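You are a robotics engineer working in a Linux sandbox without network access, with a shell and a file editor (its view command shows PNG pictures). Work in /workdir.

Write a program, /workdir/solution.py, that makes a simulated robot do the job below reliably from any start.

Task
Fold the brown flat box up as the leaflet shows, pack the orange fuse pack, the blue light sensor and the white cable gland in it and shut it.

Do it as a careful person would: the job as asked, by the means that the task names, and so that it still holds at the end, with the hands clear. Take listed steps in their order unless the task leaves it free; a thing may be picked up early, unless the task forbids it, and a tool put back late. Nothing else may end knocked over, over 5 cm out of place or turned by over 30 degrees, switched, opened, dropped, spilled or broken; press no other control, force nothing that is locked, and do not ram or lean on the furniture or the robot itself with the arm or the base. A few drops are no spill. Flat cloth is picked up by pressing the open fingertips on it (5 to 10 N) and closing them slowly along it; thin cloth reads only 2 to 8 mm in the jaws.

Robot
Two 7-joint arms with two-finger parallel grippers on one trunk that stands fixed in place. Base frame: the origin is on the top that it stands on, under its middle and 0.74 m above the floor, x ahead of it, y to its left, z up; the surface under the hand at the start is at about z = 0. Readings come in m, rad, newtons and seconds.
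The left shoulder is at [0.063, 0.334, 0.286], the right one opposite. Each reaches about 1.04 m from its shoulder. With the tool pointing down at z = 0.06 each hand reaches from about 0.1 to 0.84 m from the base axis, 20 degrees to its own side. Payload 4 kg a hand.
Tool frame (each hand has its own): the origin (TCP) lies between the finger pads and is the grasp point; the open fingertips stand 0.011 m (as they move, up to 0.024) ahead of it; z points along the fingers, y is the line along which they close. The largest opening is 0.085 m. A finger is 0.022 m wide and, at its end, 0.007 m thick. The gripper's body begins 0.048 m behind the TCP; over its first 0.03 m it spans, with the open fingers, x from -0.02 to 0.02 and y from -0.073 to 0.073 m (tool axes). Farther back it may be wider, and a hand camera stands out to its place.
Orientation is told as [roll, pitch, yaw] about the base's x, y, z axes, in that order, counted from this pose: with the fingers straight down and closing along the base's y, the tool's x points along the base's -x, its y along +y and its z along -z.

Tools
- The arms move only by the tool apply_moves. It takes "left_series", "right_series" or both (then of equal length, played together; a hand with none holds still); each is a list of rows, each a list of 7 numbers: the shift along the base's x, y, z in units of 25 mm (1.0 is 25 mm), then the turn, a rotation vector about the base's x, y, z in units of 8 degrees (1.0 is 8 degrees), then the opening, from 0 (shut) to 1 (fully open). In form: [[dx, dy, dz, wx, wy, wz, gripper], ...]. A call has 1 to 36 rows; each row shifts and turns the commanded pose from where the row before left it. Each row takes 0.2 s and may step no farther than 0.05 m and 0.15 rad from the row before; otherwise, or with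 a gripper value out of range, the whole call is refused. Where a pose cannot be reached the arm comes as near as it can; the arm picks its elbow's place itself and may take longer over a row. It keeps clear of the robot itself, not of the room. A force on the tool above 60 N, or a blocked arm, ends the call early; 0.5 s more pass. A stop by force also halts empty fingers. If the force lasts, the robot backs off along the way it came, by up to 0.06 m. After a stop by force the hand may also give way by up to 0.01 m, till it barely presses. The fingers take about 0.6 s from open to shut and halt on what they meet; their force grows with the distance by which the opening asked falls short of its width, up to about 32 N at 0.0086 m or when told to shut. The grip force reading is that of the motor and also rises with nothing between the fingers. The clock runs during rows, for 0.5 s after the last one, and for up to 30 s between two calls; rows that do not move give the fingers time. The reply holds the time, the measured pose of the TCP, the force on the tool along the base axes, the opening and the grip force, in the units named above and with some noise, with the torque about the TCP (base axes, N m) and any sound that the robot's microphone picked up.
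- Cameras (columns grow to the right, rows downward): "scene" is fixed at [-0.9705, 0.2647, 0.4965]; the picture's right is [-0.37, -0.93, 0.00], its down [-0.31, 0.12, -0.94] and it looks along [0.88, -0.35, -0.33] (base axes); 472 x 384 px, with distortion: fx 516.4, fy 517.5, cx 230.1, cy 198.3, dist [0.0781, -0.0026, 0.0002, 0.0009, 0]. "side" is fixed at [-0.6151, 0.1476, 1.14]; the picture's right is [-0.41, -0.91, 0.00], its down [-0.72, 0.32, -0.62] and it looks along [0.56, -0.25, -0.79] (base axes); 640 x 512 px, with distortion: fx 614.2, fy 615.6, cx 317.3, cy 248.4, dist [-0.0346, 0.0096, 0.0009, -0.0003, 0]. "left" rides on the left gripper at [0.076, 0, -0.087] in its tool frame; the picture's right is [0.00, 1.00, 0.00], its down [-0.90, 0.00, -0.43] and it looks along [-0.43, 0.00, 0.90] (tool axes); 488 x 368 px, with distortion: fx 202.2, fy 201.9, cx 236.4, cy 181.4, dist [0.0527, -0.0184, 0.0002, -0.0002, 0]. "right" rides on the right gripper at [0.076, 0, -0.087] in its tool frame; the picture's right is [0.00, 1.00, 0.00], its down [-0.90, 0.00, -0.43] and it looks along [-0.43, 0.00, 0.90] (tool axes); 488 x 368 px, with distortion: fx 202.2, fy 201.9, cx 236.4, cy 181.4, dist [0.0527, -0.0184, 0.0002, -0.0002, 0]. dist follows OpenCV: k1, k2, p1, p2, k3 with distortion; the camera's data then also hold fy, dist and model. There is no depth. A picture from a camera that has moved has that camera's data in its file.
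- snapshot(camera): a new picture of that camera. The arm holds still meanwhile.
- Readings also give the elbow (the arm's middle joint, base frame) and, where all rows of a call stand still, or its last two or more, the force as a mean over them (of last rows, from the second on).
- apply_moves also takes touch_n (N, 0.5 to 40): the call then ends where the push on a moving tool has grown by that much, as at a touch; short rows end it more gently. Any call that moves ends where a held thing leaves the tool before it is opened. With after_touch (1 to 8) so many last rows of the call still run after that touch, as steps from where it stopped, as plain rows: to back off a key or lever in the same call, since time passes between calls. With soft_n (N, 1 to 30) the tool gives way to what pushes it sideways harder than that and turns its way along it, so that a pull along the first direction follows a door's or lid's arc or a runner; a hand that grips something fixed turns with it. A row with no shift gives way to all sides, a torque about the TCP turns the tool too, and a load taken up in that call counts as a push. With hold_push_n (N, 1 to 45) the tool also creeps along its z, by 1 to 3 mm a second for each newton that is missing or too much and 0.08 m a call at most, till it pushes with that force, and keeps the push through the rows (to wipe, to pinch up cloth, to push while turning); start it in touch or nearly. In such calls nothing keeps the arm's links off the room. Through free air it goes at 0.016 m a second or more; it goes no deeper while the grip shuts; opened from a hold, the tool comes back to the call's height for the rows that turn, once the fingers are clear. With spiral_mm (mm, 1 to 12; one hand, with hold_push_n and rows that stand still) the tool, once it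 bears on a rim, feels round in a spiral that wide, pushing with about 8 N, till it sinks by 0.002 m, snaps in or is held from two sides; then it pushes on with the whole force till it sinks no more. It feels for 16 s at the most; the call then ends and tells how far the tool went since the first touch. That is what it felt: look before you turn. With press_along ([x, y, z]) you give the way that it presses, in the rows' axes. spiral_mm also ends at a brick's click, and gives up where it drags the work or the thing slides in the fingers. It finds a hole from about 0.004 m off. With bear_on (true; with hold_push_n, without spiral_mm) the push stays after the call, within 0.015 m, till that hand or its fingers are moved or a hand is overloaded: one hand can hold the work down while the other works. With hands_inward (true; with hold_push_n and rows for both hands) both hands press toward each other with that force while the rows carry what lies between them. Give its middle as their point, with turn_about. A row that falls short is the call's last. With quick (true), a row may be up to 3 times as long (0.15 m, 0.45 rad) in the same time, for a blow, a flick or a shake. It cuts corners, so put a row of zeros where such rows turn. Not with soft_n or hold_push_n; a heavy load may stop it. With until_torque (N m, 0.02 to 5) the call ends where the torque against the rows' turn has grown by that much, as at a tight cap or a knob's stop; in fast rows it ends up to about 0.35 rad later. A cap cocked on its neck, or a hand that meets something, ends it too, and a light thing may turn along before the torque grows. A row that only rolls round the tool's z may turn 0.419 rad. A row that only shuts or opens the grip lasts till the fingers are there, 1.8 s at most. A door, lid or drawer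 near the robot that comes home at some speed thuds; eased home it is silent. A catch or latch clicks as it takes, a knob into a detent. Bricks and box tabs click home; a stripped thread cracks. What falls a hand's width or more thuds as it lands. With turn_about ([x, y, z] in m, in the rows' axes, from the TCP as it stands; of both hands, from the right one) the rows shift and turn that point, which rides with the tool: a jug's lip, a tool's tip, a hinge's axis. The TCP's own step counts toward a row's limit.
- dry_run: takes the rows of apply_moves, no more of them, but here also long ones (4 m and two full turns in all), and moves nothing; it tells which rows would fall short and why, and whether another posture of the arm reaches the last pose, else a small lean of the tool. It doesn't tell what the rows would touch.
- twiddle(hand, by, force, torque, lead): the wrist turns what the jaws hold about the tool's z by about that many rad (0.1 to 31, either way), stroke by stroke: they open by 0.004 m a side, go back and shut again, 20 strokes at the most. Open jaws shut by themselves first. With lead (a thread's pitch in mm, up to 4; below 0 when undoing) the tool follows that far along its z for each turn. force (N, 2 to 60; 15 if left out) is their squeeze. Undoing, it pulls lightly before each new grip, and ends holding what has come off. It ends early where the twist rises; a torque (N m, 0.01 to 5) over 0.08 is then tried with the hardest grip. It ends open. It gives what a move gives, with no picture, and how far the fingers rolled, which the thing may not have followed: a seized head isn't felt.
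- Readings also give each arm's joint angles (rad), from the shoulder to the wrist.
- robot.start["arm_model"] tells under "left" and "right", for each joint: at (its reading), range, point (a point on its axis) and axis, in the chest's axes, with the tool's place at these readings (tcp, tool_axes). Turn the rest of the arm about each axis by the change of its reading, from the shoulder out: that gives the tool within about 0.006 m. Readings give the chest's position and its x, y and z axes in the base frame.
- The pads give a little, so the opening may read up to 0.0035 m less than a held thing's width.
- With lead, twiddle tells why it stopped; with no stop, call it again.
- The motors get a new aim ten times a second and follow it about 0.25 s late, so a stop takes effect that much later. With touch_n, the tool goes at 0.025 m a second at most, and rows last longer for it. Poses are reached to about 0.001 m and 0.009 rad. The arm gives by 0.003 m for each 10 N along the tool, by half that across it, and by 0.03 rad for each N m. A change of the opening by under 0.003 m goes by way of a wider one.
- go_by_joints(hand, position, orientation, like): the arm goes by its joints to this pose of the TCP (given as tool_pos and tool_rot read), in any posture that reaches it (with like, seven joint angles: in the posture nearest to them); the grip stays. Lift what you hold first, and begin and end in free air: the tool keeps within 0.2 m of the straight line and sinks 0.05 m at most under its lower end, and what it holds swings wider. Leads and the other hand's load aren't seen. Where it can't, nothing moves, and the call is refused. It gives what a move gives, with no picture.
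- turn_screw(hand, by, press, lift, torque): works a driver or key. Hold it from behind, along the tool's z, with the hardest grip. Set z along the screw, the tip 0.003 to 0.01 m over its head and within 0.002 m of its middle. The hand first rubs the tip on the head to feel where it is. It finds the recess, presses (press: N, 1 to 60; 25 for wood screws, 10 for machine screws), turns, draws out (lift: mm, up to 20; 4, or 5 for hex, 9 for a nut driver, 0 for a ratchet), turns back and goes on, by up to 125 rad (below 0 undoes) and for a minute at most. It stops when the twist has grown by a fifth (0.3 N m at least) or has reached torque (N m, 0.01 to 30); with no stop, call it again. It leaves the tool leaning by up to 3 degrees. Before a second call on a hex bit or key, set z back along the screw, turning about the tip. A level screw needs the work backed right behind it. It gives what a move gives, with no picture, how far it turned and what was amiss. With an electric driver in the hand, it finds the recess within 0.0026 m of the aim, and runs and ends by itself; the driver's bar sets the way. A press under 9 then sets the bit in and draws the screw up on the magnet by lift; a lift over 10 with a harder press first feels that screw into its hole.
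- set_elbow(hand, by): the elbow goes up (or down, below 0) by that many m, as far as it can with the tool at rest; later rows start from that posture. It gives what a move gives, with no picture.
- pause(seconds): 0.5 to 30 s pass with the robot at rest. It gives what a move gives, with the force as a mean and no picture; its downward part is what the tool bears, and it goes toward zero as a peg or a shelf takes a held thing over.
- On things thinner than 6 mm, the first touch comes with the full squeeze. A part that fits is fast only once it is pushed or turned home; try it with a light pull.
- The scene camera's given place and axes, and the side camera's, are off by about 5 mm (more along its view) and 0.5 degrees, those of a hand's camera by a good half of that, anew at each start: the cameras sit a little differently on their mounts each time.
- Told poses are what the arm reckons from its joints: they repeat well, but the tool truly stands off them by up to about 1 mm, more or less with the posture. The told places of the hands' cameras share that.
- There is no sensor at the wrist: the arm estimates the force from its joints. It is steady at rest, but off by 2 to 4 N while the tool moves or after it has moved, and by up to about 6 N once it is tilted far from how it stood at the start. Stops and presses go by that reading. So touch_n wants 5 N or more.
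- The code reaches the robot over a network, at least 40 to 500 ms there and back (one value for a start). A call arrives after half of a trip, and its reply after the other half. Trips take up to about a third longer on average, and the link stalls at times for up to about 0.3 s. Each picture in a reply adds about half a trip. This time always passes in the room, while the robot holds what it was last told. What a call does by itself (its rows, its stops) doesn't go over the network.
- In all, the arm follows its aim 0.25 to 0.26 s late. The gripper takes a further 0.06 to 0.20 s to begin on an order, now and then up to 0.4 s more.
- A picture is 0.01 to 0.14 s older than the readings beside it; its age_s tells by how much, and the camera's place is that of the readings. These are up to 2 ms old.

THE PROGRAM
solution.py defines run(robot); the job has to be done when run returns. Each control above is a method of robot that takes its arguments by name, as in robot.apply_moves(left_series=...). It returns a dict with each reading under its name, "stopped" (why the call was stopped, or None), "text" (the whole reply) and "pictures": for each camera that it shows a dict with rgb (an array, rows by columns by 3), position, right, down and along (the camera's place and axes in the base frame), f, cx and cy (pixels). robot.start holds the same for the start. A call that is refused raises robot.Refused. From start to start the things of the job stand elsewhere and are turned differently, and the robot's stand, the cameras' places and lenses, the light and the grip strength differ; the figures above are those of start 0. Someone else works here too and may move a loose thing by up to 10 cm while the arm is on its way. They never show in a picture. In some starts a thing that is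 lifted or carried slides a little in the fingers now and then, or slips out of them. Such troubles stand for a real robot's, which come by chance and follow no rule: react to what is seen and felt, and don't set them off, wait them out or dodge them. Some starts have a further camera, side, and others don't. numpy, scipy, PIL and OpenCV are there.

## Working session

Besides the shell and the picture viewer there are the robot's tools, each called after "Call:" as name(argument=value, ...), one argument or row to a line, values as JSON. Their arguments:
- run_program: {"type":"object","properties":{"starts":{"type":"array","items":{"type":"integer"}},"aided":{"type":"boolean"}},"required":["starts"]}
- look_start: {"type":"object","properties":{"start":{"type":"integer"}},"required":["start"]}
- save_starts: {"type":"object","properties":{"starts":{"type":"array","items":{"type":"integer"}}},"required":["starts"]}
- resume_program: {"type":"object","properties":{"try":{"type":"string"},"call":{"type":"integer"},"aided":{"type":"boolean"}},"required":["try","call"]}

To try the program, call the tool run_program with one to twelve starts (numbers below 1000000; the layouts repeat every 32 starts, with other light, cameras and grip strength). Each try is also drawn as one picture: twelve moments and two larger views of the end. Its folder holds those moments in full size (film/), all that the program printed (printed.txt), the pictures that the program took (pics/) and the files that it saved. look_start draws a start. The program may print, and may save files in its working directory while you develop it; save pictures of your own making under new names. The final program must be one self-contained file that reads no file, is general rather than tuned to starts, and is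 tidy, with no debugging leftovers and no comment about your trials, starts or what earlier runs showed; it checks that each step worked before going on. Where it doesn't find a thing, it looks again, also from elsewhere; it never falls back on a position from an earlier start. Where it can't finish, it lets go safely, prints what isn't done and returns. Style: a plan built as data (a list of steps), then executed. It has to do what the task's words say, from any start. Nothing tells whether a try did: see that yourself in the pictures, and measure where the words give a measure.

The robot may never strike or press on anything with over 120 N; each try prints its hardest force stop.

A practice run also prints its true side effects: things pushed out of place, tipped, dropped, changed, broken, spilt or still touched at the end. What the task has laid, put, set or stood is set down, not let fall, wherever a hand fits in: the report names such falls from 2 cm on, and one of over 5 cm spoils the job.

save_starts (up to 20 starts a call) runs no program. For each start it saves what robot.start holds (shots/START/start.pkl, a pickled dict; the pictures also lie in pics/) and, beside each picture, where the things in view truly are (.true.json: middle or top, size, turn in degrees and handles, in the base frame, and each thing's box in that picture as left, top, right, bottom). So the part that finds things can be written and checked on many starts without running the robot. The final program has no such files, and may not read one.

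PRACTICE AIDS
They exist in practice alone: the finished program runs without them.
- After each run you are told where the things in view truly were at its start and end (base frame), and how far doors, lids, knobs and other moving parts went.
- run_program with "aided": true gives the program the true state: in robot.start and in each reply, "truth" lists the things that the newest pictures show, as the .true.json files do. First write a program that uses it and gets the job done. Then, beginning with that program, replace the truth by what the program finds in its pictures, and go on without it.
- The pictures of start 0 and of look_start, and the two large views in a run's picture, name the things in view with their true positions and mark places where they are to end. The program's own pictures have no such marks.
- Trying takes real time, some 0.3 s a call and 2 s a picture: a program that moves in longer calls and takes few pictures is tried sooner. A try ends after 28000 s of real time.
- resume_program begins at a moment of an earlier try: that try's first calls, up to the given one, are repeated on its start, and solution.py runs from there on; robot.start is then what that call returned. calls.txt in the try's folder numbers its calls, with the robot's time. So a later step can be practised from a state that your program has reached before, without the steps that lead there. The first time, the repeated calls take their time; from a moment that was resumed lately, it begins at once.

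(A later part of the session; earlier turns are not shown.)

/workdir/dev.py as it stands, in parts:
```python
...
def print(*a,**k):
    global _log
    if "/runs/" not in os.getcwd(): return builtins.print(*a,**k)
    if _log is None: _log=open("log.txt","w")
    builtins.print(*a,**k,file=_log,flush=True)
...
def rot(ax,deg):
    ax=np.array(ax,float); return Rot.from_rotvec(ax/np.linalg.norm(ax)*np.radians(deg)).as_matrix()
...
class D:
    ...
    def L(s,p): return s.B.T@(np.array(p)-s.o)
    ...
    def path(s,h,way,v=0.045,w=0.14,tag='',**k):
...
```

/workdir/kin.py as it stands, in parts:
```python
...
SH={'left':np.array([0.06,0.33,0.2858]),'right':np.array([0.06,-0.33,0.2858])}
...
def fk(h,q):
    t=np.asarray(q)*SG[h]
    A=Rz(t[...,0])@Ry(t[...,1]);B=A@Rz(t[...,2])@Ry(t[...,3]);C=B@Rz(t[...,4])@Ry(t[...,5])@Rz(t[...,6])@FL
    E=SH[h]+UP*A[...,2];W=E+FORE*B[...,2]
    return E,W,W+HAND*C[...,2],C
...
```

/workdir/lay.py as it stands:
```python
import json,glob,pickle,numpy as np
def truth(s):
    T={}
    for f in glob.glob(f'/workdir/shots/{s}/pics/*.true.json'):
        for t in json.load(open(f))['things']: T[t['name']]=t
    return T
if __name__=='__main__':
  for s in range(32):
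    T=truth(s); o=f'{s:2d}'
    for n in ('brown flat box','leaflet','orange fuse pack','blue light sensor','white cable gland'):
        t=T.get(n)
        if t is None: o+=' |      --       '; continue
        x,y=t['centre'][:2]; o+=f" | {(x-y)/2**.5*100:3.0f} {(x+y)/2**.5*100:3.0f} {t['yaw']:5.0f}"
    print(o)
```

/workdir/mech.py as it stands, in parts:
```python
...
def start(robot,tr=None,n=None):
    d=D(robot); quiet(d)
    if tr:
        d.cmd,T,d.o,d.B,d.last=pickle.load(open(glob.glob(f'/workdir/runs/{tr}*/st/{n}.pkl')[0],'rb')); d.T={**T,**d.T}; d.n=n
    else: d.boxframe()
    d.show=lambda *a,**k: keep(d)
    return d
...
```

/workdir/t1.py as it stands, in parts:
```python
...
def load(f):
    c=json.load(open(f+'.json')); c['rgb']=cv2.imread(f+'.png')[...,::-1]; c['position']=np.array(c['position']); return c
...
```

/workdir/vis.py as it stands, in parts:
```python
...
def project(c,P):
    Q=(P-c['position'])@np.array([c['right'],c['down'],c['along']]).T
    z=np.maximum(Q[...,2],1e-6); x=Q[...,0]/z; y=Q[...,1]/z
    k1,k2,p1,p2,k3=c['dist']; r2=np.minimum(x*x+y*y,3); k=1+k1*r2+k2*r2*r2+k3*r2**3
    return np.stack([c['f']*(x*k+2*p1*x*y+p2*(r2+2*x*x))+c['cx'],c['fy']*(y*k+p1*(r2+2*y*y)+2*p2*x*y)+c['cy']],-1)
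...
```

Call:
run_program(
  starts=[14,6,23],
  aided=true,
)

```text
start 14: the program ran to its end; ended at 65 s after 40 calls; force stops 0; side effects: none; picture: runs/048_start14/film.png
truly, at the start (base frame, m): brown flat box middle [0.325, -0.393, 0.002], turned 43.0 degrees; orange fuse pack middle [0.55, -0.58, 0.009], turned 122.0 degrees; brown flat box inside top [0.323, -0.392, 0.003], turned 43.0 degrees; blue light sensor middle [0.468, -0.624, 0.009], turned -83.0 degrees; white cable gland middle [0.588, -0.413, 0.01], turned -51.0 degrees; leaflet middle [0.51, -0.116, 0.133], turned -39.0 degrees; brown flat box front wall middle [0.397, -0.472, 0.002], turned to -0.0 degrees (shut 90.0, open 0.0); brown flat box wall top middle [0.417, -0.493, 0.002], turned to -0.0 degrees (shut 90.0, open 0.0); brown flat box inner wall middle [0.436, -0.514, 0.002], turned to -0.0 degrees (shut 90.0, open 0.0); brown flat box right front ear middle [0.487, -0.39, 0.002], turned to -0.0 degrees (shut 90.0, open 0.0); brown flat box right side middle [0.414, -0.31, 0.002], turned to 0.0 degrees (shut 90.0, open 0.0); brown flat box left front ear middle [0.308, -0.555, 0.002], turned to -0.0 degrees (shut 90.0, open 0.0); brown flat box right back ear middle [0.342, -0.232, 0.002], turned to 0.0 degrees (shut 90.0, open 0.0); brown flat box right lid wing middle [0.262, -0.161, 0.002], turned to 0.0 degrees (shut 90.0, open 0.0); brown flat box left side middle [0.235, -0.476, 0.002], turned to 0.0 degrees (shut 90.0, open 0.0); brown flat box back wall middle [0.252, -0.315, 0.002], turned to -0.0 degrees (shut 90.0, open 0.0)
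truly, at the end (base frame, m): brown flat box middle [0.349, -0.415, 0.002], turned 42.0 degrees; orange fuse pack middle [0.55, -0.58, 0.009], turned 122.0 degrees; brown flat box inside top [0.348, -0.414, 0.003], turned 42.0 degrees; blue light sensor middle [0.468, -0.624, 0.009], turned -83.0 degrees; white cable gland middle [0.588, -0.413, 0.01], turned -51.0 degrees; brown flat box back wall middle [0.277, -0.335, 0.002], turned to 0.1 degrees (shut 90.0, open 0.0); brown flat box inner wall middle [0.459, -0.537, 0.002], turned to 0.0 degrees (shut 90.0, open 0.0); brown flat box wall top middle [0.44, -0.516, 0.002], turned to -0.0 degrees (shut 90.0, open 0.0); brown flat box right back ear middle [0.368, -0.254, 0.002], turned to 0.4 degrees (shut 90.0, open 0.0); brown flat box front wall middle [0.421, -0.495, 0.002], turned to -0.0 degrees (shut 90.0, open 0.0); brown flat box left front ear middle [0.33, -0.577, 0.002], turned to 0.2 degrees (shut 90.0, open 0.0); brown flat box right side middle [0.44, -0.333, 0.002], turned to 0.4 degrees (shut 90.0, open 0.0); brown flat box lid middle [0.209, -0.26, 0.002], turned to -0.1 degrees (shut 90.0, open 0.0); brown flat box right lid wing middle [0.29, -0.182, 0.002], turned to 0.0 degrees (shut 90.0, open 0.0); brown flat box left back ear middle [0.187, -0.417, 0.002], turned to 0.4 degrees (shut 90.0, open 0.0); brown flat box left side middle [0.258, -0.497, 0.002], turned to 0.3 degrees (shut 90.0, open 0.0)
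truly, parts that move: brown flat box front wall turns from 90 (shut) to 0 (open) degrees: -0 at the start, -0 to 0.2 on the way, -0 at the end; brown flat box wall top turns from 90 (shut) to 0 (open) degrees: -0 at the start, -0 to -0 on the way, -0 at the end; brown flat box inner wall turns from 90 (shut) to 0 (open) degrees: -0 at the start, -0 to -0 on the way, 0 at the end; brown flat box right front ear turns from 90 (shut) to 0 (open) degrees: -0 at the start, -0 to -0 on the way, 0 at the end; brown flat box right side turns from 90 (shut) to 0 (open) degrees: 0 at the start, 0 to 0.4 on the way, 0.4 at the end; brown flat box left front ear turns from 90 (shut) to 0 (open) degrees: -0 at the start, -0 to 0.2 on the way, 0.2 at the end; brown flat box right back ear turns from 90 (shut) to 0 (open) degrees: 0 at the start, 0 to 0.4 on the way, 0.4 at the end; brown flat box right lid wing turns from 90 (shut) to 0 (open) degrees: 0 at the start, 0 to 0 on the way, 0 at the end

start 6: the program ran to its end; ended at 72 s after 40 calls; force stops 2, the hardest at 60 N; side effects: none; picture: runs/048_start6/film.png
truly, at the start (base frame, m): brown flat box middle [0.279, -0.376, 0.002], turned 56.0 degrees; orange fuse pack middle [0.594, -0.621, 0.009], turned -125.0 degrees; brown flat box inside top [0.277, -0.375, 0.003], turned 56.0 degrees; blue light sensor middle [0.447, -0.625, 0.009], turned 73.0 degrees; white cable gland middle [0.517, -0.524, 0.01], turned -26.0 degrees; leaflet middle [0.568, -0.181, 0.133], turned -55.0 degrees; brown flat box inner wall middle [0.415, -0.468, 0.002], turned to -0.0 degrees (shut 90.0, open 0.0); brown flat box wall top middle [0.392, -0.452, 0.002], turned to -0.0 degrees (shut 90.0,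 open 0.0); brown flat box right back ear middle [0.258, -0.215, 0.002], turned to 0.0 degrees (shut 90.0, open 0.0); brown flat box front wall middle [0.368, -0.436, 0.002], turned to -0.0 degrees (shut 90.0, open 0.0); brown flat box left front ear middle [0.3, -0.537, 0.002], turned to -0.0 degrees (shut 90.0, open 0.0); brown flat box right lid wing middle [0.165, -0.165, 0.002], turned to 0.0 degrees (shut 90.0, open 0.0); brown flat box right side middle [0.347, -0.275, 0.002], turned to 0.0 degrees (shut 90.0, open 0.0); brown flat box right front ear middle [0.436, -0.335, 0.002], turned to -0.0 degrees (shut 90.0, open 0.0); brown flat box left side middle [0.21, -0.477, 0.002], turned to 0.0 degrees (shut 90.0, open 0.0); brown flat box back wall middle [0.19, -0.316, 0.002], turned to -0.0 degrees (shut 90.0, open 0.0)
truly, at the end (base frame, m): brown flat box middle [0.31, -0.4, 0.002], turned 56.0 degrees; orange fuse pack middle [0.594, -0.621, 0.009], turned -125.0 degrees; brown flat box inside top [0.309, -0.399, 0.003], turned 56.0 degrees; blue light sensor middle [0.447, -0.625, 0.009], turned 73.0 degrees; white cable gland middle [0.517, -0.524, 0.01], turned -26.0 degrees; brown flat box back wall middle [0.221, -0.339, 0.002], turned to 0.0 degrees (shut 90.0, open 0.0); brown flat box inner wall middle [0.446, -0.492, 0.002], turned to 0.0 degrees (shut 90.0, open 0.0); brown flat box wall top middle [0.423, -0.476, 0.002], turned to -0.0 degrees (shut 90.0, open 0.0); brown flat box right back ear middle [0.29, -0.239, 0.002], turned to 0.3 degrees (shut 90.0, open 0.0); brown flat box front wall middle [0.399, -0.46, 0.002], turned to -0.0 degrees (shut 90.0, open 0.0); brown flat box left front ear middle [0.331, -0.561, 0.002], turned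 to 0.2 degrees (shut 90.0, open 0.0); brown flat box right side middle [0.379, -0.299, 0.002], turned to 0.2 degrees (shut 90.0, open 0.0); brown flat box lid middle [0.137, -0.282, 0.002], turned to -0.0 degrees (shut 90.0, open 0.0); brown flat box right lid wing middle [0.197, -0.188, 0.002], turned to 0.0 degrees (shut 90.0, open 0.0); brown flat box left back ear middle [0.153, -0.441, 0.002], turned to 0.4 degrees (shut 90.0, open 0.0); brown flat box left side middle [0.242, -0.501, 0.002], turned to 0.3 degrees (shut 90.0, open 0.0)
truly, parts that move: brown flat box inner wall turns from 90 (shut) to 0 (open) degrees: -0 at the start, -0 to -0 on the way, 0 at the end; brown flat box wall top turns from 90 (shut) to 0 (open) degrees: -0 at the start, -0 to -0 on the way, -0 at the end; brown flat box right back ear turns from 90 (shut) to 0 (open) degrees: 0 at the start, 0 to 0.3 on the way, 0.3 at the end; brown flat box front wall turns from 90 (shut) to 0 (open) degrees: -0 at the start, -0.1 to 0.3 on the way, -0 at the end; brown flat box left front ear turns from 90 (shut) to 0 (open) degrees: -0 at the start, -0 to 0.2 on the way, 0.2 at the end; brown flat box right lid wing turns from 90 (shut) to 0 (open) degrees: 0 at the start, 0 to 0 on the way, 0 at the end; brown flat box right side turns from 90 (shut) to 0 (open) degrees: 0 at the start, 0 to 0.2 on the way, 0.2 at the end; brown flat box right front ear turns from 90 (shut) to 0 (open) degrees: -0 at the start, -0 to 0.2 on the way, 0.2 at the end

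start 23: the program ran to its end; ended at 72 s after 41 calls; force stops 0; side effects: none; picture: runs/048_start23/film.png
truly, at the start (base frame, m): brown flat box middle [0.32, -0.384, 0.002], turned 59.0 degrees; orange fuse pack middle [0.468, -0.654, 0.009], turned 29.0 degrees; brown flat box inside top [0.319, -0.383, 0.003], turned 59.0 degrees; blue light sensor middle [0.322, -0.586, 0.009], turned 59.0 degrees; white cable gland middle [0.552, -0.447, 0.01], turned -48.0 degrees; leaflet middle [0.391, -0.058, 0.133], turned -47.0 degrees; brown flat box right back ear middle [0.293, -0.224, 0.002], turned to 0.0 degrees (shut 90.0, open 0.0); brown flat box left front ear middle [0.348, -0.544, 0.002], turned to -0.0 degrees (shut 90.0, open 0.0); brown flat box right lid wing middle [0.197, -0.178, 0.002], turned to 0.0 degrees (shut 90.0, open 0.0); brown flat box right side middle [0.384, -0.28, 0.002], turned to 0.0 degrees (shut 90.0, open 0.0); brown flat box inner wall middle [0.46, -0.47, 0.002], turned to -0.0 degrees (shut 90.0, open 0.0); brown flat box wall top middle [0.436, -0.455, 0.002], turned to -0.0 degrees (shut 90.0, open 0.0); brown flat box front wall middle [0.411, -0.44, 0.002], turned to -0.0 degrees (shut 90.0, open 0.0); brown flat box left side middle [0.256, -0.488, 0.002], turned to 0.0 degrees (shut 90.0, open 0.0); brown flat box right front ear middle [0.475, -0.336, 0.002], turned to -0.0 degrees (shut 90.0, open 0.0); brown flat box back wall middle [0.228, -0.328, 0.002], turned to -0.0 degrees (shut 90.0, open 0.0)
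truly, at the end (base frame, m): brown flat box middle [0.339, -0.398, 0.002], turned 59.0 degrees; orange fuse pack middle [0.468, -0.654, 0.009], turned 29.0 degrees; brown flat box inside top [0.337, -0.397, 0.003], turned 59.0 degrees; blue light sensor middle [0.322, -0.586, 0.009], turned 59.0 degrees; white cable gland middle [0.553, -0.448, 0.01], turned -47.0 degrees; brown flat box back wall middle [0.247, -0.342, 0.002], turned to 0.0 degrees (shut 90.0, open 0.0); brown flat box inner wall middle [0.479, -0.484, 0.002], turned to -0.0 degrees (shut 90.0, open 0.0); brown flat box wall top middle [0.455, -0.469, 0.002], turned to -0.0 degrees (shut 90.0, open 0.0); brown flat box right back ear middle [0.312, -0.238, 0.002], turned to 0.4 degrees (shut 90.0, open 0.0); brown flat box front wall middle [0.43, -0.454, 0.002], turned to 0.0 degrees (shut 90.0, open 0.0); brown flat box right side middle [0.403, -0.294, 0.002], turned to 0.4 degrees (shut 90.0, open 0.0); brown flat box left front ear middle [0.367, -0.558, 0.002], turned to -0.0 degrees (shut 90.0, open 0.0); brown flat box lid middle [0.16, -0.289, 0.002], turned to -0.0 degrees (shut 90.0, open 0.0); brown flat box right lid wing middle [0.216, -0.192, 0.002], turned to 0.1 degrees (shut 90.0, open 0.0); brown flat box left back ear middle [0.184, -0.446, 0.002], turned to 0.3 degrees (shut 90.0, open 0.0); brown flat box left side middle [0.275, -0.502, 0.002], turned to 0.3 degrees (shut 90.0, open 0.0)
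truly, parts that move: brown flat box right back ear turns from 90 (shut) to 0 (open) degrees: 0 at the start, 0 to 0.4 on the way, 0.4 at the end; brown flat box left front ear turns from 90 (shut) to 0 (open) degrees: -0 at the start, -0 to -0 on the way, -0 at the end; brown flat box right lid wing turns from 90 (shut) to 0 (open) degrees: 0 at the start, 0 to 0.1 on the way, 0.1 at the end; brown flat box right side turns from 90 (shut) to 0 (open) degrees: 0 at the start, 0 to 0.4 on the way, 0.4 at the end; brown flat box inner wall turns from 90 (shut) to 0 (open) degrees: -0 at the start, -0 to -0 on the way, -0 at the end; brown flat box wall top turns from 90 (shut) to 0 (open) degrees: -0 at the start, -0 to -0 on the way, -0 at the end; brown flat box front wall turns from 90 (shut) to 0 (open) degrees: -0 at the start, -0 to 0.1 on the way, 0 at the end; brown flat box left side turns from 90 (shut) to 0 (open) degrees: 0 at the start, 0 to 0.3 on the way, 0.3 at the end
```

```bash
cd /workdir; for d in $(ls -d runs/* | tail -3); do echo $d; cat $d/log.txt | grep -v '^left_\|^right_\|^chest\|^clock'; done
```

```text
runs/048_start14
4 0.01 finger [ 0.1 40.2  0. ] z 7.9 box [0. 0. 0.] [-0.4922 -0.0879  0.8   ] 8.3
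4 0.01 finger [ -0.3 -37.6  -2. ] z 4.6 box [-1.1666 -7.1161  0.    ] [-0.6048  1.1109  6.8   ] 10.8
10 0.01 finger [-0.4 38.4  0.2] z 4.6 box [ 0.8704 15.5962  0.    ] [-1.3828 -2.9492  1.8   ] 13.3
10 0.01 finger [  0.3 -36.2  -0.1] z 4.2 box [  0.7897 -22.6136   0.    ] [-0.153   4.3814 14.6   ] 15.9
25 0.01 finger [ 1.5 31.6  0.1] z 4.1 box [ 1.4537 19.1543  0.    ] [ 0.393  -7.2032 19.2   ] 18.3
25 0.01 finger [ -1.5 -27.4   0.1] z 4.1 box [ -0.0897 -17.6916   0.    ] [-2.2264  9.0495 31.4   ] 20.8
10 0.003 finger [ 0.3 34.2  0.2] z 4.5 box [ 0.7717 18.4229  0.    ] [ 0.4209 -3.9475  8.    ] 25.1
10 0.003 finger [ -0.7 -35.2   0.1] z 4.4 box [  0.009  -20.5183   0.    ] [-1.4151  4.0543 11.2   ] 29.4
10 0.03 finger [-0.1 37.1  0. ] z 4.3 box [0.4352 7.7981 0.    ] [ 0.1234 -3.5334  4.9   ] 31.3
10 0.03 finger [  0.5 -34.9   0. ] z 4.2 box [  0.009  -20.5183   0.    ] [ 0.2266  5.6682 16.1   ] 33.2
right joints allow a turn about the tool's z of: [3.491, -4.712]
after lift [ -2.3 -11.3  45.7] [ 0.0028 -0.0003  0.0084]
open [ 0.3 38.6 -0.6] [-0.157  24.7583 -1.    ] [ 1.4 -3.8  7.1]
open [ -0.2 -37.8   0.3] [  0.157  -24.7583   0.    ] [-0.5 -0.3  7.1]
twist [0. 0. 0.] [ 0.9 -1.6 10.1]
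twist [-0.0494  1.4134  0.    ] [ 0.5 -1.8 10.3]
   enter left margin 0.44 psi -29.999999999999996 [ 0.77  0.79 -0.74  1.42  0.87  0.58  2.62]
    q [0.771, 0.808, -0.742, 1.401, 0.876, 0.583, 2.628]
left joints allow a turn about the tool's z of: [1.047, -6.283]
bear [29.7 34.6  8.6] [-1.2  3.9  7.6] [1.2 1.2 2.2]
other moved [29.2 33.4  8.7] [-3.   8.8 21.5]
   !! stopped in row 3 (right hand): the force on the tool changed by as much as was asked; the commanded pose now lies on the row's line, as far along as the tool got ["stopped in row 3 (right hand): the force on the tool changed by as much as was asked; the commanded pose now lies on the row's line, as far along as the tool got"]
stopped in row 3 (right hand): the force on the tool changed by as much as was asked; the commanded pose now lies on the row's line, as far along as the tool got other touched [29.  32.4  8.4] [-2.3  7.2 23.7]
other up [28.9 32.3  8.4] [-2.3  6.8 23.6]
#39 wait 3 LS=0.3 RS=0.4 LF=0.2 RF=0.0? LB=0.4 RB=0.4 fw=-0.0 wt=-0.0 iw=0.0 bw=0.3 lid=-0.3 LW=0.0? RW=0.0 box [  3. -34.   2.] 42.0 0
paused [28.8 32.   8.4] [-2.4  6.3 23.3]
lift [-0.0013  0.0029  0.0303]
wall 101.0551221370697 65.3
runs/048_start23
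4 0.01 finger [-0.5 42.2 -2.3] z 4.7 box [-0.1766  8.0603  0.    ] [ 0.2748 -0.6515 -0.8   ] 9.3
4 0.01 finger [  0.4 -37.8  -0.2] z 4.3 box [ -0.504  -16.6357   0.    ] [0.3061 4.1505 8.6   ] 12.0
10 0.01 finger [ 0.6 36.8  0.3] z 4.5 box [ 0.6769 14.4063  0.    ] [-0.0486 -4.579   5.7   ] 14.7
10 0.01 finger [ -0.4 -34.6   0. ] z 4.4 box [ -0.504  -16.6357   0.    ] [-0.3462  5.0418 14.3   ] 17.2
25 0.01 finger [ 1.  29.1 -0.4] z 3.6 box [ 1.3611 17.1507  0.    ] [ 0.5548 -9.4664 19.9   ] 19.9
25 0.01 finger [ -1.7 -24.5   0.5] z 4.0 box [ -1.019  -15.7785   0.    ] [-0.11   11.2502 28.8   ] 22.7
10 0.003 finger [ 0.3 35.1  0.1] z 4.2 box [ 0.504  16.6357  0.    ] [-0.0316 -4.2189  6.2   ] 27.3
10 0.003 finger [ -0.3 -35.6   0.1] z 4.2 box [ -0.6732 -20.2373   0.    ] [ 1.0268  3.5335 10.4   ] 31.9
10 0.03 finger [-0.5 36.2  0.1] z 4.3 box [ 0.3348 13.0341  0.    ] [ 1.3564 -2.4516  3.4   ] 34.1
10 0.03 finger [ -0.1 -33.4  -0.1] z 4.0 box [ -0.504  -16.6357   0.    ] [ 1.4535  6.7065 13.5   ] 36.4
right joints allow a turn about the tool's z of: [3.84, -4.538]
after lift [ -0.8 -12.4  45.9] [ 0.0016 -0.0003  0.008 ]
open [ 0.7 38.2 -0.7] [ 1.1845 25.211   0.    ] [ 3.9 -1.8  4.9]
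open [ -0.1 -36.9  -0.5] [ -1.1845 -25.211    0.    ] [-1.3  1.6  2.8]
twist [0. 0. 0.] [2.4 1.1 6.4]
twist [0. 0. 0.] [1.4 0.3 8.2]
   !! stopped in row 3 (right hand): the held thing left the tool; the commanded pose is now the measured one ['stopped in row 3 (right hand): the held thing left the tool; the commanded pose is now the measured one']
   enter left margin 0.5 psi 0.0 [ 1.3   0.67 -0.    1.45  0.38  0.46  2.56]
    q [1.267, 0.668, -0.047, 1.452, 0.44, 0.469, 2.508]
left joints allow a turn about the tool's z of: [1.571, -6.283]
bear [29.  34.7  9.2] [-1.4  3.   7.5] [-0.4 -0.4  3.5]
other moved [27.6 33.1  9. ] [-2.7  7.8 21.4]
   !! stopped in row 3 (right hand): the force on the tool changed by as much as was asked; the commanded pose now lies on the row's line, as far along as the tool got ["stopped in row 3 (right hand): the force on the tool changed by as much as was asked; the commanded pose now lies on the row's line, as far along as the tool got"]
stopped in row 3 (right hand): the force on the tool changed by as much as was asked; the commanded pose now lies on the row's line, as far along as the tool got other touched [27.2 32.5  9.1] [-3.6  7.4 22.5]
other up [27.1 32.4  9.1] [-3.8  7.4 22.3]
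#40 wait 3 LS=0.3 RS=0.4 LF=-0.0 RF=0.0? LB=0.3 RB=0.4 fw=-0.0 wt=-0.0 iw=-0.0 bw=0.2 lid=-0.2 RW=0.1 box [ -3. -24.   2.] 58.0 0
paused [26.9 32.   9. ] [-2.2  7.  22.9]
lift [-0.0012  0.004   0.0296]
wall 109.85125613212585 71.8
runs/048_start6
4 0.01 finger [-0.2 40.6 -2.4] z 4.6 box [-0.0195  3.6055  0.    ] [-0.752   0.5784  0.2   ] 9.6
4 0.01 finger [  0.2 -37.5  -0.3] z 4.1 box [  0.3479 -13.0338   0.    ] [ 0.5878  4.1358 10.6   ] 12.3
10 0.01 finger [-0.5 37.1  0.3] z 4.4 box [-0.0585 10.8165  0.    ] [ 1.3902 -0.6304  5.5   ] 15.1
10 0.01 finger [  0.3 -35.2  -0.2] z 4.0 box [ -0.1723 -19.4157   0.    ] [ 0.8807  6.3839 15.7   ] 17.8
25 0.01 finger [ 1.  30.7  0. ] z 3.8 box [ 0.7315 18.5867  0.    ] [ 1.1418 -5.9847 18.4   ] 20.5
   !! stopped in row 3 (right hand): the force on the tool passed its limit at 60 N (the readings are from after the stop); the commanded pose is now the measured one ['stops so far: 1, the hardest at 60 N', 'stopped in row 3 (right hand): the force on the tool passed its limit at 60 N (the readings are from after the stop); the commanded pose is now the measured one']
25 0.01 finger [ 0.  -0.7  0.9] z 4.7 box [-0.2698 -1.3882  0.    ] [2.6337 0.2084 5.6   ] 22.9
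   !! None ['stops so far: 1, the hardest at 60 N']
   !! None ['right hand out of reach, approached as far as the arm can: row 13 (row 13: joint 4 at its end (1 is at the shoulder); short by 0.002 m and 0.0 rad)', 'stops so far: 1, the hardest at 60 N']
10 0.003 finger [ 0.1 37.8  0. ] z 4.5 box [-0.3089  5.8228  0.    ] [2.4156 4.6449 8.6   ] 27.8
   !! None ['stops so far: 1, the hardest at 60 N']
   !! None ['stops so far: 1, the hardest at 60 N']
10 0.003 finger [  1.7 -40.4   0. ] z 4.2 box [  0.4064 -23.8503   0.    ] [-0.6135  5.7379 11.5   ] 32.7
   !! None ['stops so far: 1, the hardest at 60 N']
   !! None ['stops so far: 1, the hardest at 60 N']
10 0.03 finger [-0.4 35.7  0.3] z 4.5 box [0.79   7.7702 0.    ] [ 0.515  -2.9094  4.7   ] 35.0
   !! None ['stops so far: 1, the hardest at 60 N']
   !! stopped in row 2 (right hand): the force on the tool passed its limit at 60 N (the readings are from after the stop); the commanded pose is now the measured one ['stops so far: 2, the hardest at 60 N', 'stopped in row 2 (right hand): the force on the tool passed its limit at 60 N (the readings are from after the stop); the commanded pose is now the measured one']
10 0.03 finger [  0.9 -22.3   0.4] z 4.9 box [-1.0599 -9.1584  0.    ] [0.5455 1.6948 0.    ] 37.5
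right joints allow a turn about the tool's z of: [4.189, -5.061]
stops so far: 2, the hardest at 60 N
stopped in row 2 (right hand): the force on the tool passed its limit at 60 N (the readings are from after the stop); the commanded pose is now the measured one
   !! None ['stops so far: 2, the hardest at 60 N']
after lift [ 1.  28.6 54.7] [0.0006 0.0002 0.0002]
   !! None ['stops so far: 2, the hardest at 60 N']
   !! None ['stops so far: 2, the hardest at 60 N']
   !! None ['right hand out of reach, approached as far as the arm can: row 2 (row 2: joint 4 at its end (1 is at the shoulder); short by 0.007 m and 0.0 rad)', 'stops so far: 2, the hardest at 60 N']
open [-0.6 11.7 -0.9] [0.2503 4.9937 0.    ] [ 1.8 -0.8  3.8]
   !! None ['stops so far: 2, the hardest at 60 N']
open [  0.2 -37.5   0. ] [ -0.9819 -23.5804   0.    ] [-1.7  3.2  5.8]
   !! None ['stops so far: 2, the hardest at 60 N']
twist [0. 0. 0.] [-1.1  1.2  9. ]
   !! None ['stops so far: 2, the hardest at 60 N']
twist [0.2698 1.3882 0.    ] [0.2 0.7 7.5]
   !! None ['stops so far: 2, the hardest at 60 N']
   !! None ['stops so far: 2, the hardest at 60 N']
   enter left margin 0.53 psi 0.0 [1.35 0.62 0.   1.53 0.41 0.42 2.53]
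    q [1.321, 0.627, -0.04, 1.532, 0.463, 0.433, 2.482]
   !! None ['stops so far: 2, the hardest at 60 N']
   !! None ['stops so far: 2, the hardest at 60 N']
left joints allow a turn about the tool's z of: [3.316, -6.283]
stops so far: 2, the hardest at 60 N
bear [29.4 34.4  8.8] [-0.8  3.9 11.3] [-0.1 -1.9  2.6]
   !! None ['stops so far: 2, the hardest at 60 N']
other moved [28.9 33.6  8.5] [-2.1  7.7 21.1]
   !! stopped in row 3 (right hand): the force on the tool changed by as much as was asked; the commanded pose now lies on the row's line, as far along as the tool got ['stops so far: 2, the hardest at 60 N', "stopped in row 3 (right hand): the force on the tool changed by as much as was asked; the commanded pose now lies on the row's line, as far along as the tool got"]
stopped in row 3 (right hand): the force on the tool changed by as much as was asked; the commanded pose now lies on the row's line, as far along as the tool got other touched [28.5 32.7  8.6] [-1.3  7.7 22.9]
   !! None ['stops so far: 2, the hardest at 60 N']
other up [28.4 32.7  8.6] [-0.4  7.7 23.3]
#39 wait 3 LS=0.3 RS=0.2 LF=0.2 RF=0.2? LB=0.4 RB=0.3 fw=-0.1 wt=-0.0 iw=0.0 bw=0.2 lid=-0.1 LW=0.0? RW=0.0 box [ -3. -41.   2.] 56.0 0
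paused [28.2 32.5  8.6] [ 0.   6.3 23.8]
   !! None ['stops so far: 2, the hardest at 60 N']
lift [-0.0008  0.0034  0.0308]
wall 114.2511293888092 72.0
```

```bash
cd /workdir; cat > t3.py <<'E'
import pickle,glob,numpy as np,kin
from dev import *
from kin import *
def jac(h,q):
    E,W,p,R=fk(h,q); J=np.zeros((6,7))
    for i in range(7):
        dq=q.copy(); dq[i]+=1e-5; _,_,p2,R2=fk(h,dq); J[:3,i]=(p2-p)/1e-5; J[3:,i]=Rot.from_matrix(R2@R.T).as_rotvec()/1e-5
    return J
def psi(h,q):
    E,W,p,R=fk(h,q); n=W-SH[h]; n/=np.linalg.norm(n); v=Z-n*n[2]; v/=np.linalg.norm(v); w=np.cross(n,v); u=E-SH[h]
    return np.degrees(np.arctan2(u@w,u@v))
for f in sorted(glob.glob('runs/048*/rec.pkl')):
    rec=pickle.load(open(f,'rb')); s=int(f.split('start')[1].split('/')[0]); last=pickle.load(open(f'shots/{s}/start.pkl','rb'))
    for n,k,o in rec:
        if n=='snapshot': continue
        for h in SH:
            if h+'_series' in k:
                q=np.array(last[h+'_joint angles']); q1=np.array(o[h+'_joint angles'])
                if np.abs(q-q1).max()<0.25: continue
                q0=q.copy()
                for r in k[h+'_series']:
                    for i in range(4): q=q+np.linalg.pinv(jac(h,q))@np.r_[np.array(r[:3])*0.025,np.radians(r[3:6])*8]/4
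                print(h,len(k[h+'_series']),np.round([psi(h,q0),psi(h,q),psi(h,q1)],1),q0.round(2),q1.round(2))
        last=o
E
python3 t3.py; python3 -c "
import pickle;d=pickle.load(open('/workdir/shots/3/start.pkl','rb'));print(d['text'][:1500]);print(d['arm_model']['left'])"
```

```text
right 17 [-20.2 -10.4 -10.2] [ 0.5   0.28  1.12  1.57 -0.25  1.46 -2.51] [ 0.1   0.28  0.58  2.07 -0.26  1.02 -0.19]
right 4 [-10.2 -12.8 -13.6] [ 0.1   0.28  0.58  2.07 -0.26  1.02 -0.19] [-0.07  0.62  0.41  2.22 -0.57  0.59  0.13]
right 3 [-12.9  -8.7  -8.9] [-0.02  0.51  0.46  2.23 -0.47  0.67  0.02] [-0.09  0.6   0.27  2.35 -0.65  0.26  0.13]
right 8 [-8.1 -4.9 -4.7] [-0.11  0.61  0.25  2.36 -0.65  0.24  0.13] [-0.18  0.61  0.14  2.35 -0.42  0.2   0.42]
right 8 [-4.7 -8.  -8. ] [-0.18  0.61  0.14  2.35 -0.42  0.2   0.42] [-0.11  0.61  0.24  2.35 -0.64  0.23  0.12]
right 3 [ -8.  -12.5 -12.1] [-0.11  0.61  0.24  2.35 -0.64  0.23  0.12] [ 0.17  0.35  0.59  2.28 -0.35  0.59 -0.14]
right 5 [-12.1 -21.5 -21.7] [ 0.17  0.35  0.59  2.28 -0.35  0.59 -0.14] [-0.34  0.74  0.55  1.36 -0.36  1.5   0.1 ]
left 5 [-30.7 -14.1 -14.1] [ 0.77  0.81 -0.74  1.4   0.88  0.58  2.63] [ 1.    0.98 -0.3   1.52  1.16  0.14  2.23]
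right 19 [-10.7   2.7   2.5] [-0.43  0.38  0.41  1.39 -0.15  1.4  -2.3 ] [-0.4   0.27 -0.14  2.05 -0.01  0.99 -0.27]
right 4 [2.5 3.7 4.3] [-0.4   0.27 -0.14  2.05 -0.01  0.99 -0.27] [-0.38  0.61 -0.13  2.2   0.06  0.51 -0.32]
right 3 [3.5 1.  1. ] [-0.37  0.49 -0.12  2.21  0.02  0.61 -0.3 ] [-0.27  0.6  -0.03  2.35  0.09  0.2  -0.39]
right 8 [0.9 3.3 3.3] [-0.26  0.61 -0.03  2.36  0.08  0.18 -0.38] [-0.32  0.61 -0.1   2.36  0.32  0.18 -0.1 ]
right 8 [3.3 0.6 0.9] [-0.32  0.61 -0.1   2.36  0.32  0.18 -0.1 ] [-0.27  0.61 -0.03  2.36  0.08  0.17 -0.36]
right 2 [1.1 1.3 1.3] [-0.27  0.54 -0.04  2.35  0.06  0.26 -0.36] [-0.3   0.31 -0.07  2.27  0.04  0.55 -0.33]
right 5 [1.3 2.3 1.2] [-0.3   0.31 -0.07  2.27  0.04  0.55 -0.33] [-0.49  0.73 -0.03  1.28 -0.01  1.47 -0.07]
left 5 [-1.7  9.3  8.3] [ 1.27  0.67 -0.05  1.45  0.44  0.47  2.51] [1.4  0.94 0.18 1.56 0.54 0.07 2.29]
right 19 [-10.7  -1.4  -1.4] [-0.11  0.28  0.54  1.47 -0.14  1.44 -2.5 ] [-0.21  0.17  0.12  2.18 -0.08  0.96 -0.22]
right 4 [-1.4 -1.6 -1.7] [-0.21  0.17  0.12  2.18 -0.08  0.96 -0.22] [-0.27  0.56  0.06  2.35 -0.19  0.41 -0.1 ]
right 1 [ 1.   1.  19.5] [-0.26  0.55 -0.03  2.55 -0.25  0.24 -0.11] [-0.66  0.64 -0.58  2.53  0.82  0.35 -1.25]
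right 3 [23.8  9.7  8.6] [-0.9   0.53 -0.85  2.41  0.53  0.61 -0.97] [-0.46  0.6  -0.27  2.48  1.09  0.17 -1.44]
right 4 [ 3.2 12.6 12.3] [-0.31  0.59 -0.1   2.53  1.16  0.06 -1.52] [-0.56  0.63 -0.36  2.41  1.02  0.25 -1.34]
right 8 [12.3 17.1 16.7] [-0.56  0.63 -0.36  2.41  1.02  0.25 -1.34] [-0.65  0.66 -0.48  2.4   1.14  0.31 -0.94]
right 8 [16.7 11.5 11.1] [-0.65  0.66 -0.48  2.4   1.14  0.31 -0.94] [-0.53  0.63 -0.33  2.4   0.99  0.24 -1.3 ]
right 3 [11.1 18.4 19. ] [-0.53  0.63 -0.33  2.4   0.99  0.24 -1.3 ] [-0.95  0.41 -0.84  2.31  0.54  0.62 -0.9 ]
right 4 [19.  33.3 20.3] [-0.95  0.41 -0.84  2.31  0.54  0.62 -0.9 ] [-0.84  0.71 -0.53  1.45  0.26  1.42 -0.32]
left 5 [-1.4 11.2 10.1] [ 1.32  0.63 -0.04  1.53  0.46  0.43  2.48] [1.48 0.92 0.22 1.64 0.56 0.02 2.25]
clock: 0.0
left_tool_pos: [0.3724, -0.0542, 0.2456]
left_tool_rot: [0.002, 0.0, 0.002]
left_wrist_force: [0.0, 0.0, 0.0]
left_torque: [0.0, 0.0, 0.0]
left_gripper_width: 0.0851
left_grip_force: 0.0
left_joint angles: [0.764, 0.501, -0.194, 1.405, 0.098, 1.244, 2.173]
left_elbow: [0.209, 0.1951, 0.6552]
right_tool_pos: [0.4231, -0.5938, 0.2536]
right_tool_rot: [0.0, 0.0, 0.0]
right_wrist_force: [0.0, 0.0, 0.0]
right_torque: [0.0, 0.0, 0.0]
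right_gripper_width: 0.0851
right_grip_force: 0.0
right_joint angles: [-0.403, 0.382, 0.328, 1.571, -0.129, 1.208, -2.388]
right_elbow: [0.2039, -0.3968, 0.675]
chest position: [-0.0001, 0.0, 0.2857]
chest axes: [[1.0, 0.0004, 0.0], [-0.0004, 1.0, 0.0], [0.0, 0.0, 1.0]]
{'at': [0.76533, 0.50143, -0.19443, 1.40534, 0.09861, 1.24512, 2.17259], 'range': [[-3.05433, 3.05433], [-2.19911, 2.19911], [-3.05433, 3.05433], [0.03491, 2.53073], [-3.05433, 3.05433], [-2.04204, 2.04204], [-3.05433, 3.05433]], 'point': [[0.06, 0.33, -0.1283], [0.0637, 0.3339, 0.0], [0.1411, 0.2684, 0.1845], [0.2089, 0.1946, 0.3696], [0.3157, 0.0283, 0.3033], [0.3725, -0.0545, 0.2694], [0.3723, -0.0544, 0.1019]], 'axis': [[0.0, 0.0, -1.0], [0.6927, 0.7212, 0.0], [0.3466, -0.3329, 0.8769], [0.8019, 0.5903, -0.0928], [0.5371, -0.7801, -0.3207], [0.8237, 0.567, 0.0004], [-0.0002, 0.001, -1.0]], 'slides': [False, False, False, False, False, False, False], 'tcp': [0.3723, -0.0543, -0.0401], 'tool_axes': [[-1.0, -0.001, 0.0002], [-0.001, 1.0, 0.001], [-0.0002, 0.001, -1.0]]}
```

```bash
cd /workdir; python3 - <<'E'
import glob,cv2,numpy as np
fs=sorted(f for f in glob.glob('runs/0[1-4]*/pics/*.png') if ('left' in f or 'right' in f) and '/000_' not in f)
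print(len(fs))
fs=[fs[i] for i in np.linspace(0,len(fs)-4,16).astype(int)]
ims=[]
for f in fs:
    im=cv2.resize(cv2.imread(f),(440,332),interpolation=cv2.INTER_AREA); cv2.putText(im,f[5:8]+f.split('/')[-1][:-4],(4,20),0,0.6,(0,255,255),2); ims.append(im)
cv2.imwrite('pics/s.png',np.vstack([np.hstack(ims[4*i:4*i+4]) for i in range(4)]))
E
```

```text
109
```

View /workdir/pics/s.png

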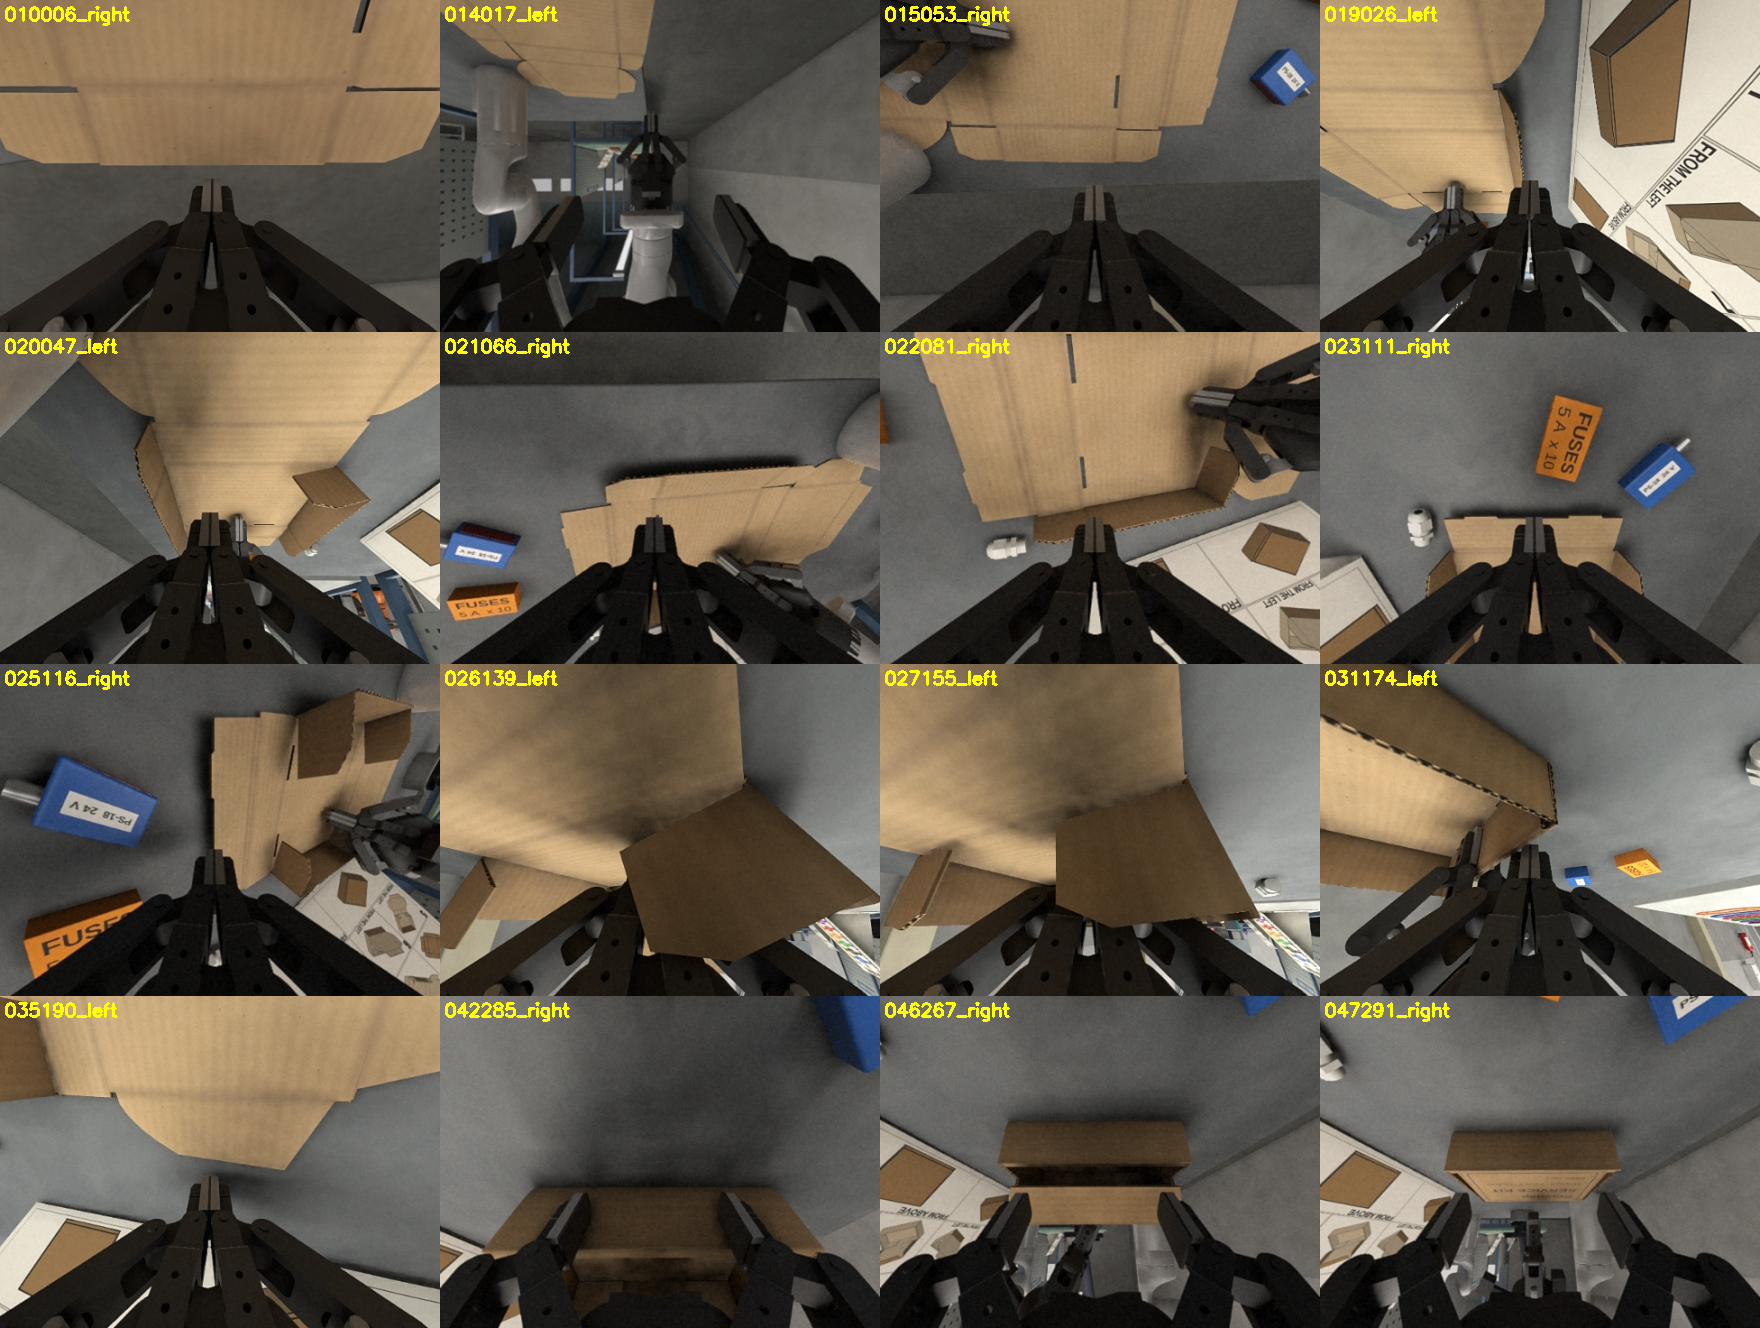

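```bash
cd /workdir
python3 - <<'E'
from vis import *
from lay import truth
out={}
for s in range(32):
    d=pickle.load(open(f'shots/{s}/start.pkl','rb')); T=truth(s)
    for c,p in d['pictures'].items():
        im=p['rgb'].astype(float)+4; L=np.log(im); rb=L[...,0]-L[...,2]; gm=L[...,1]-(L[...,0]+L[...,2])/2; v=im.mean(2)
        m=(v>50)&(v<200)&(abs(rb)<0.25); c0=np.median(rb[m]),np.median(gm[m]),np.median(v[m])
        out.setdefault('cast',[]).append(c0)
        tt={t['name']:t for t in json.load(open(f'shots/{s}/pics/000_{c}.true.json'))['things']}
        for n in ('brown flat box','orange fuse pack','blue light sensor','white cable gland'):
            if n not in tt: continue
            t=tt[n]; P=np.array(t['centre'])+np.random.uniform(-1,1,(60,3))*np.array(t['size'])*[0.4,0.4,0]@rot(Z,t['yaw']).T
            uv=project(p,P).round().astype(int); ok=(uv>=0).all(1)&(uv[:,0]<im.shape[1])&(uv[:,1]<im.shape[0])
            if ok.sum()<50: continue
            uv=uv[ok]; f=lambda a:np.median(a[uv[:,1],uv[:,0]])
            out.setdefault(n,[]).append((f(rb)-c0[0],f(gm)-c0[1],f(v)/c0[2]))
for k,v in out.items(): print(k,len(v)); print(np.percentile(v,[0,5,25,50,75,95,100],axis=0).T.round(2))
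E
python3 - <<'E'
import sys; sys.path.insert(0,'/workdir')
from vis import *
from lay import truth
ims=[]
for s,c in ((5,'scene'),(5,'side'),(8,'side'),(13,'side')):
    d=pickle.load(open(f'/workdir/shots/{s}/start.pkl','rb')); p=d['pictures'][c]; im=cv2.resize(p['rgb'][...,::-1],None,fx=1.5,fy=1.5,interpolation=cv2.INTER_CUBIC)
    for x,col in ((0,(0,255,255)),(-0.1,(0,0,255)),(-0.2,(255,0,255))):
        for z in np.arange(0,1.01,0.1):
            u=project(p,np.array([x,0,z]))*1.5; cv2.circle(im,tuple(u.astype(int)),2,col,-1)
    t=truth(s).get('leaflet')
    if t:
        for a in (-1,1):
            for y,z in ((-0.0965,0),(0.0965,0),(0.056,0.265)):
                u=project(p,np.array([*t['centre'][:2],0])+rot(Z,t['yaw'])@[a*0.21,y,z])*1.5; cv2.circle(im,tuple(u.astype(int)),3,(0,255,0),-1)
    o=np.zeros((768,960,3),np.uint8); o[:im.shape[0],:im.shape[1]]=im[:768,:960]; ims.append(o)
cv2.imwrite('/workdir/pics/s.png',np.vstack([np.hstack(ims[:2]),np.hstack(ims[2:])]))
E
```

```text
cast 128
[[ -0.13  -0.06  -0.02   0.01   0.05   0.09   0.19]
 [ -0.01   0.01   0.02   0.02   0.03   0.04   0.05]
 [ 64.67  79.25  91.92  97.33 104.   119.85 158.67]]
brown flat box 83
[[0.01 0.4  0.42 0.42 0.43 0.44 0.46]
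 [0.   0.03 0.04 0.04 0.04 0.05 0.05]
 [0.91 1.32 1.41 1.49 1.55 1.67 1.72]]
orange fuse pack 95
[[-0.01  1.07  1.17  1.25  1.34  1.49  1.56]
 [-0.01  0.09  0.14  0.16  0.19  0.22  0.25]
 [ 0.34  0.63  1.11  1.26  1.39  1.51  1.83]]
blue light sensor 100
[[-1.19 -0.9  -0.73 -0.58 -0.39 -0.09  0.27]
 [-0.48 -0.09 -0.06 -0.05 -0.04 -0.02 -0.  ]
 [ 0.34  0.55  0.88  1.16  1.28  1.51  1.75]]
white cable gland 105
[[-0.04 -0.03  0.02  0.03  0.04  0.06  0.4 ]
 [-0.01 -0.01 -0.   -0.    0.    0.    0.01]
 [ 0.69  0.82  1.47  1.7   1.94  2.19  2.49]]
```

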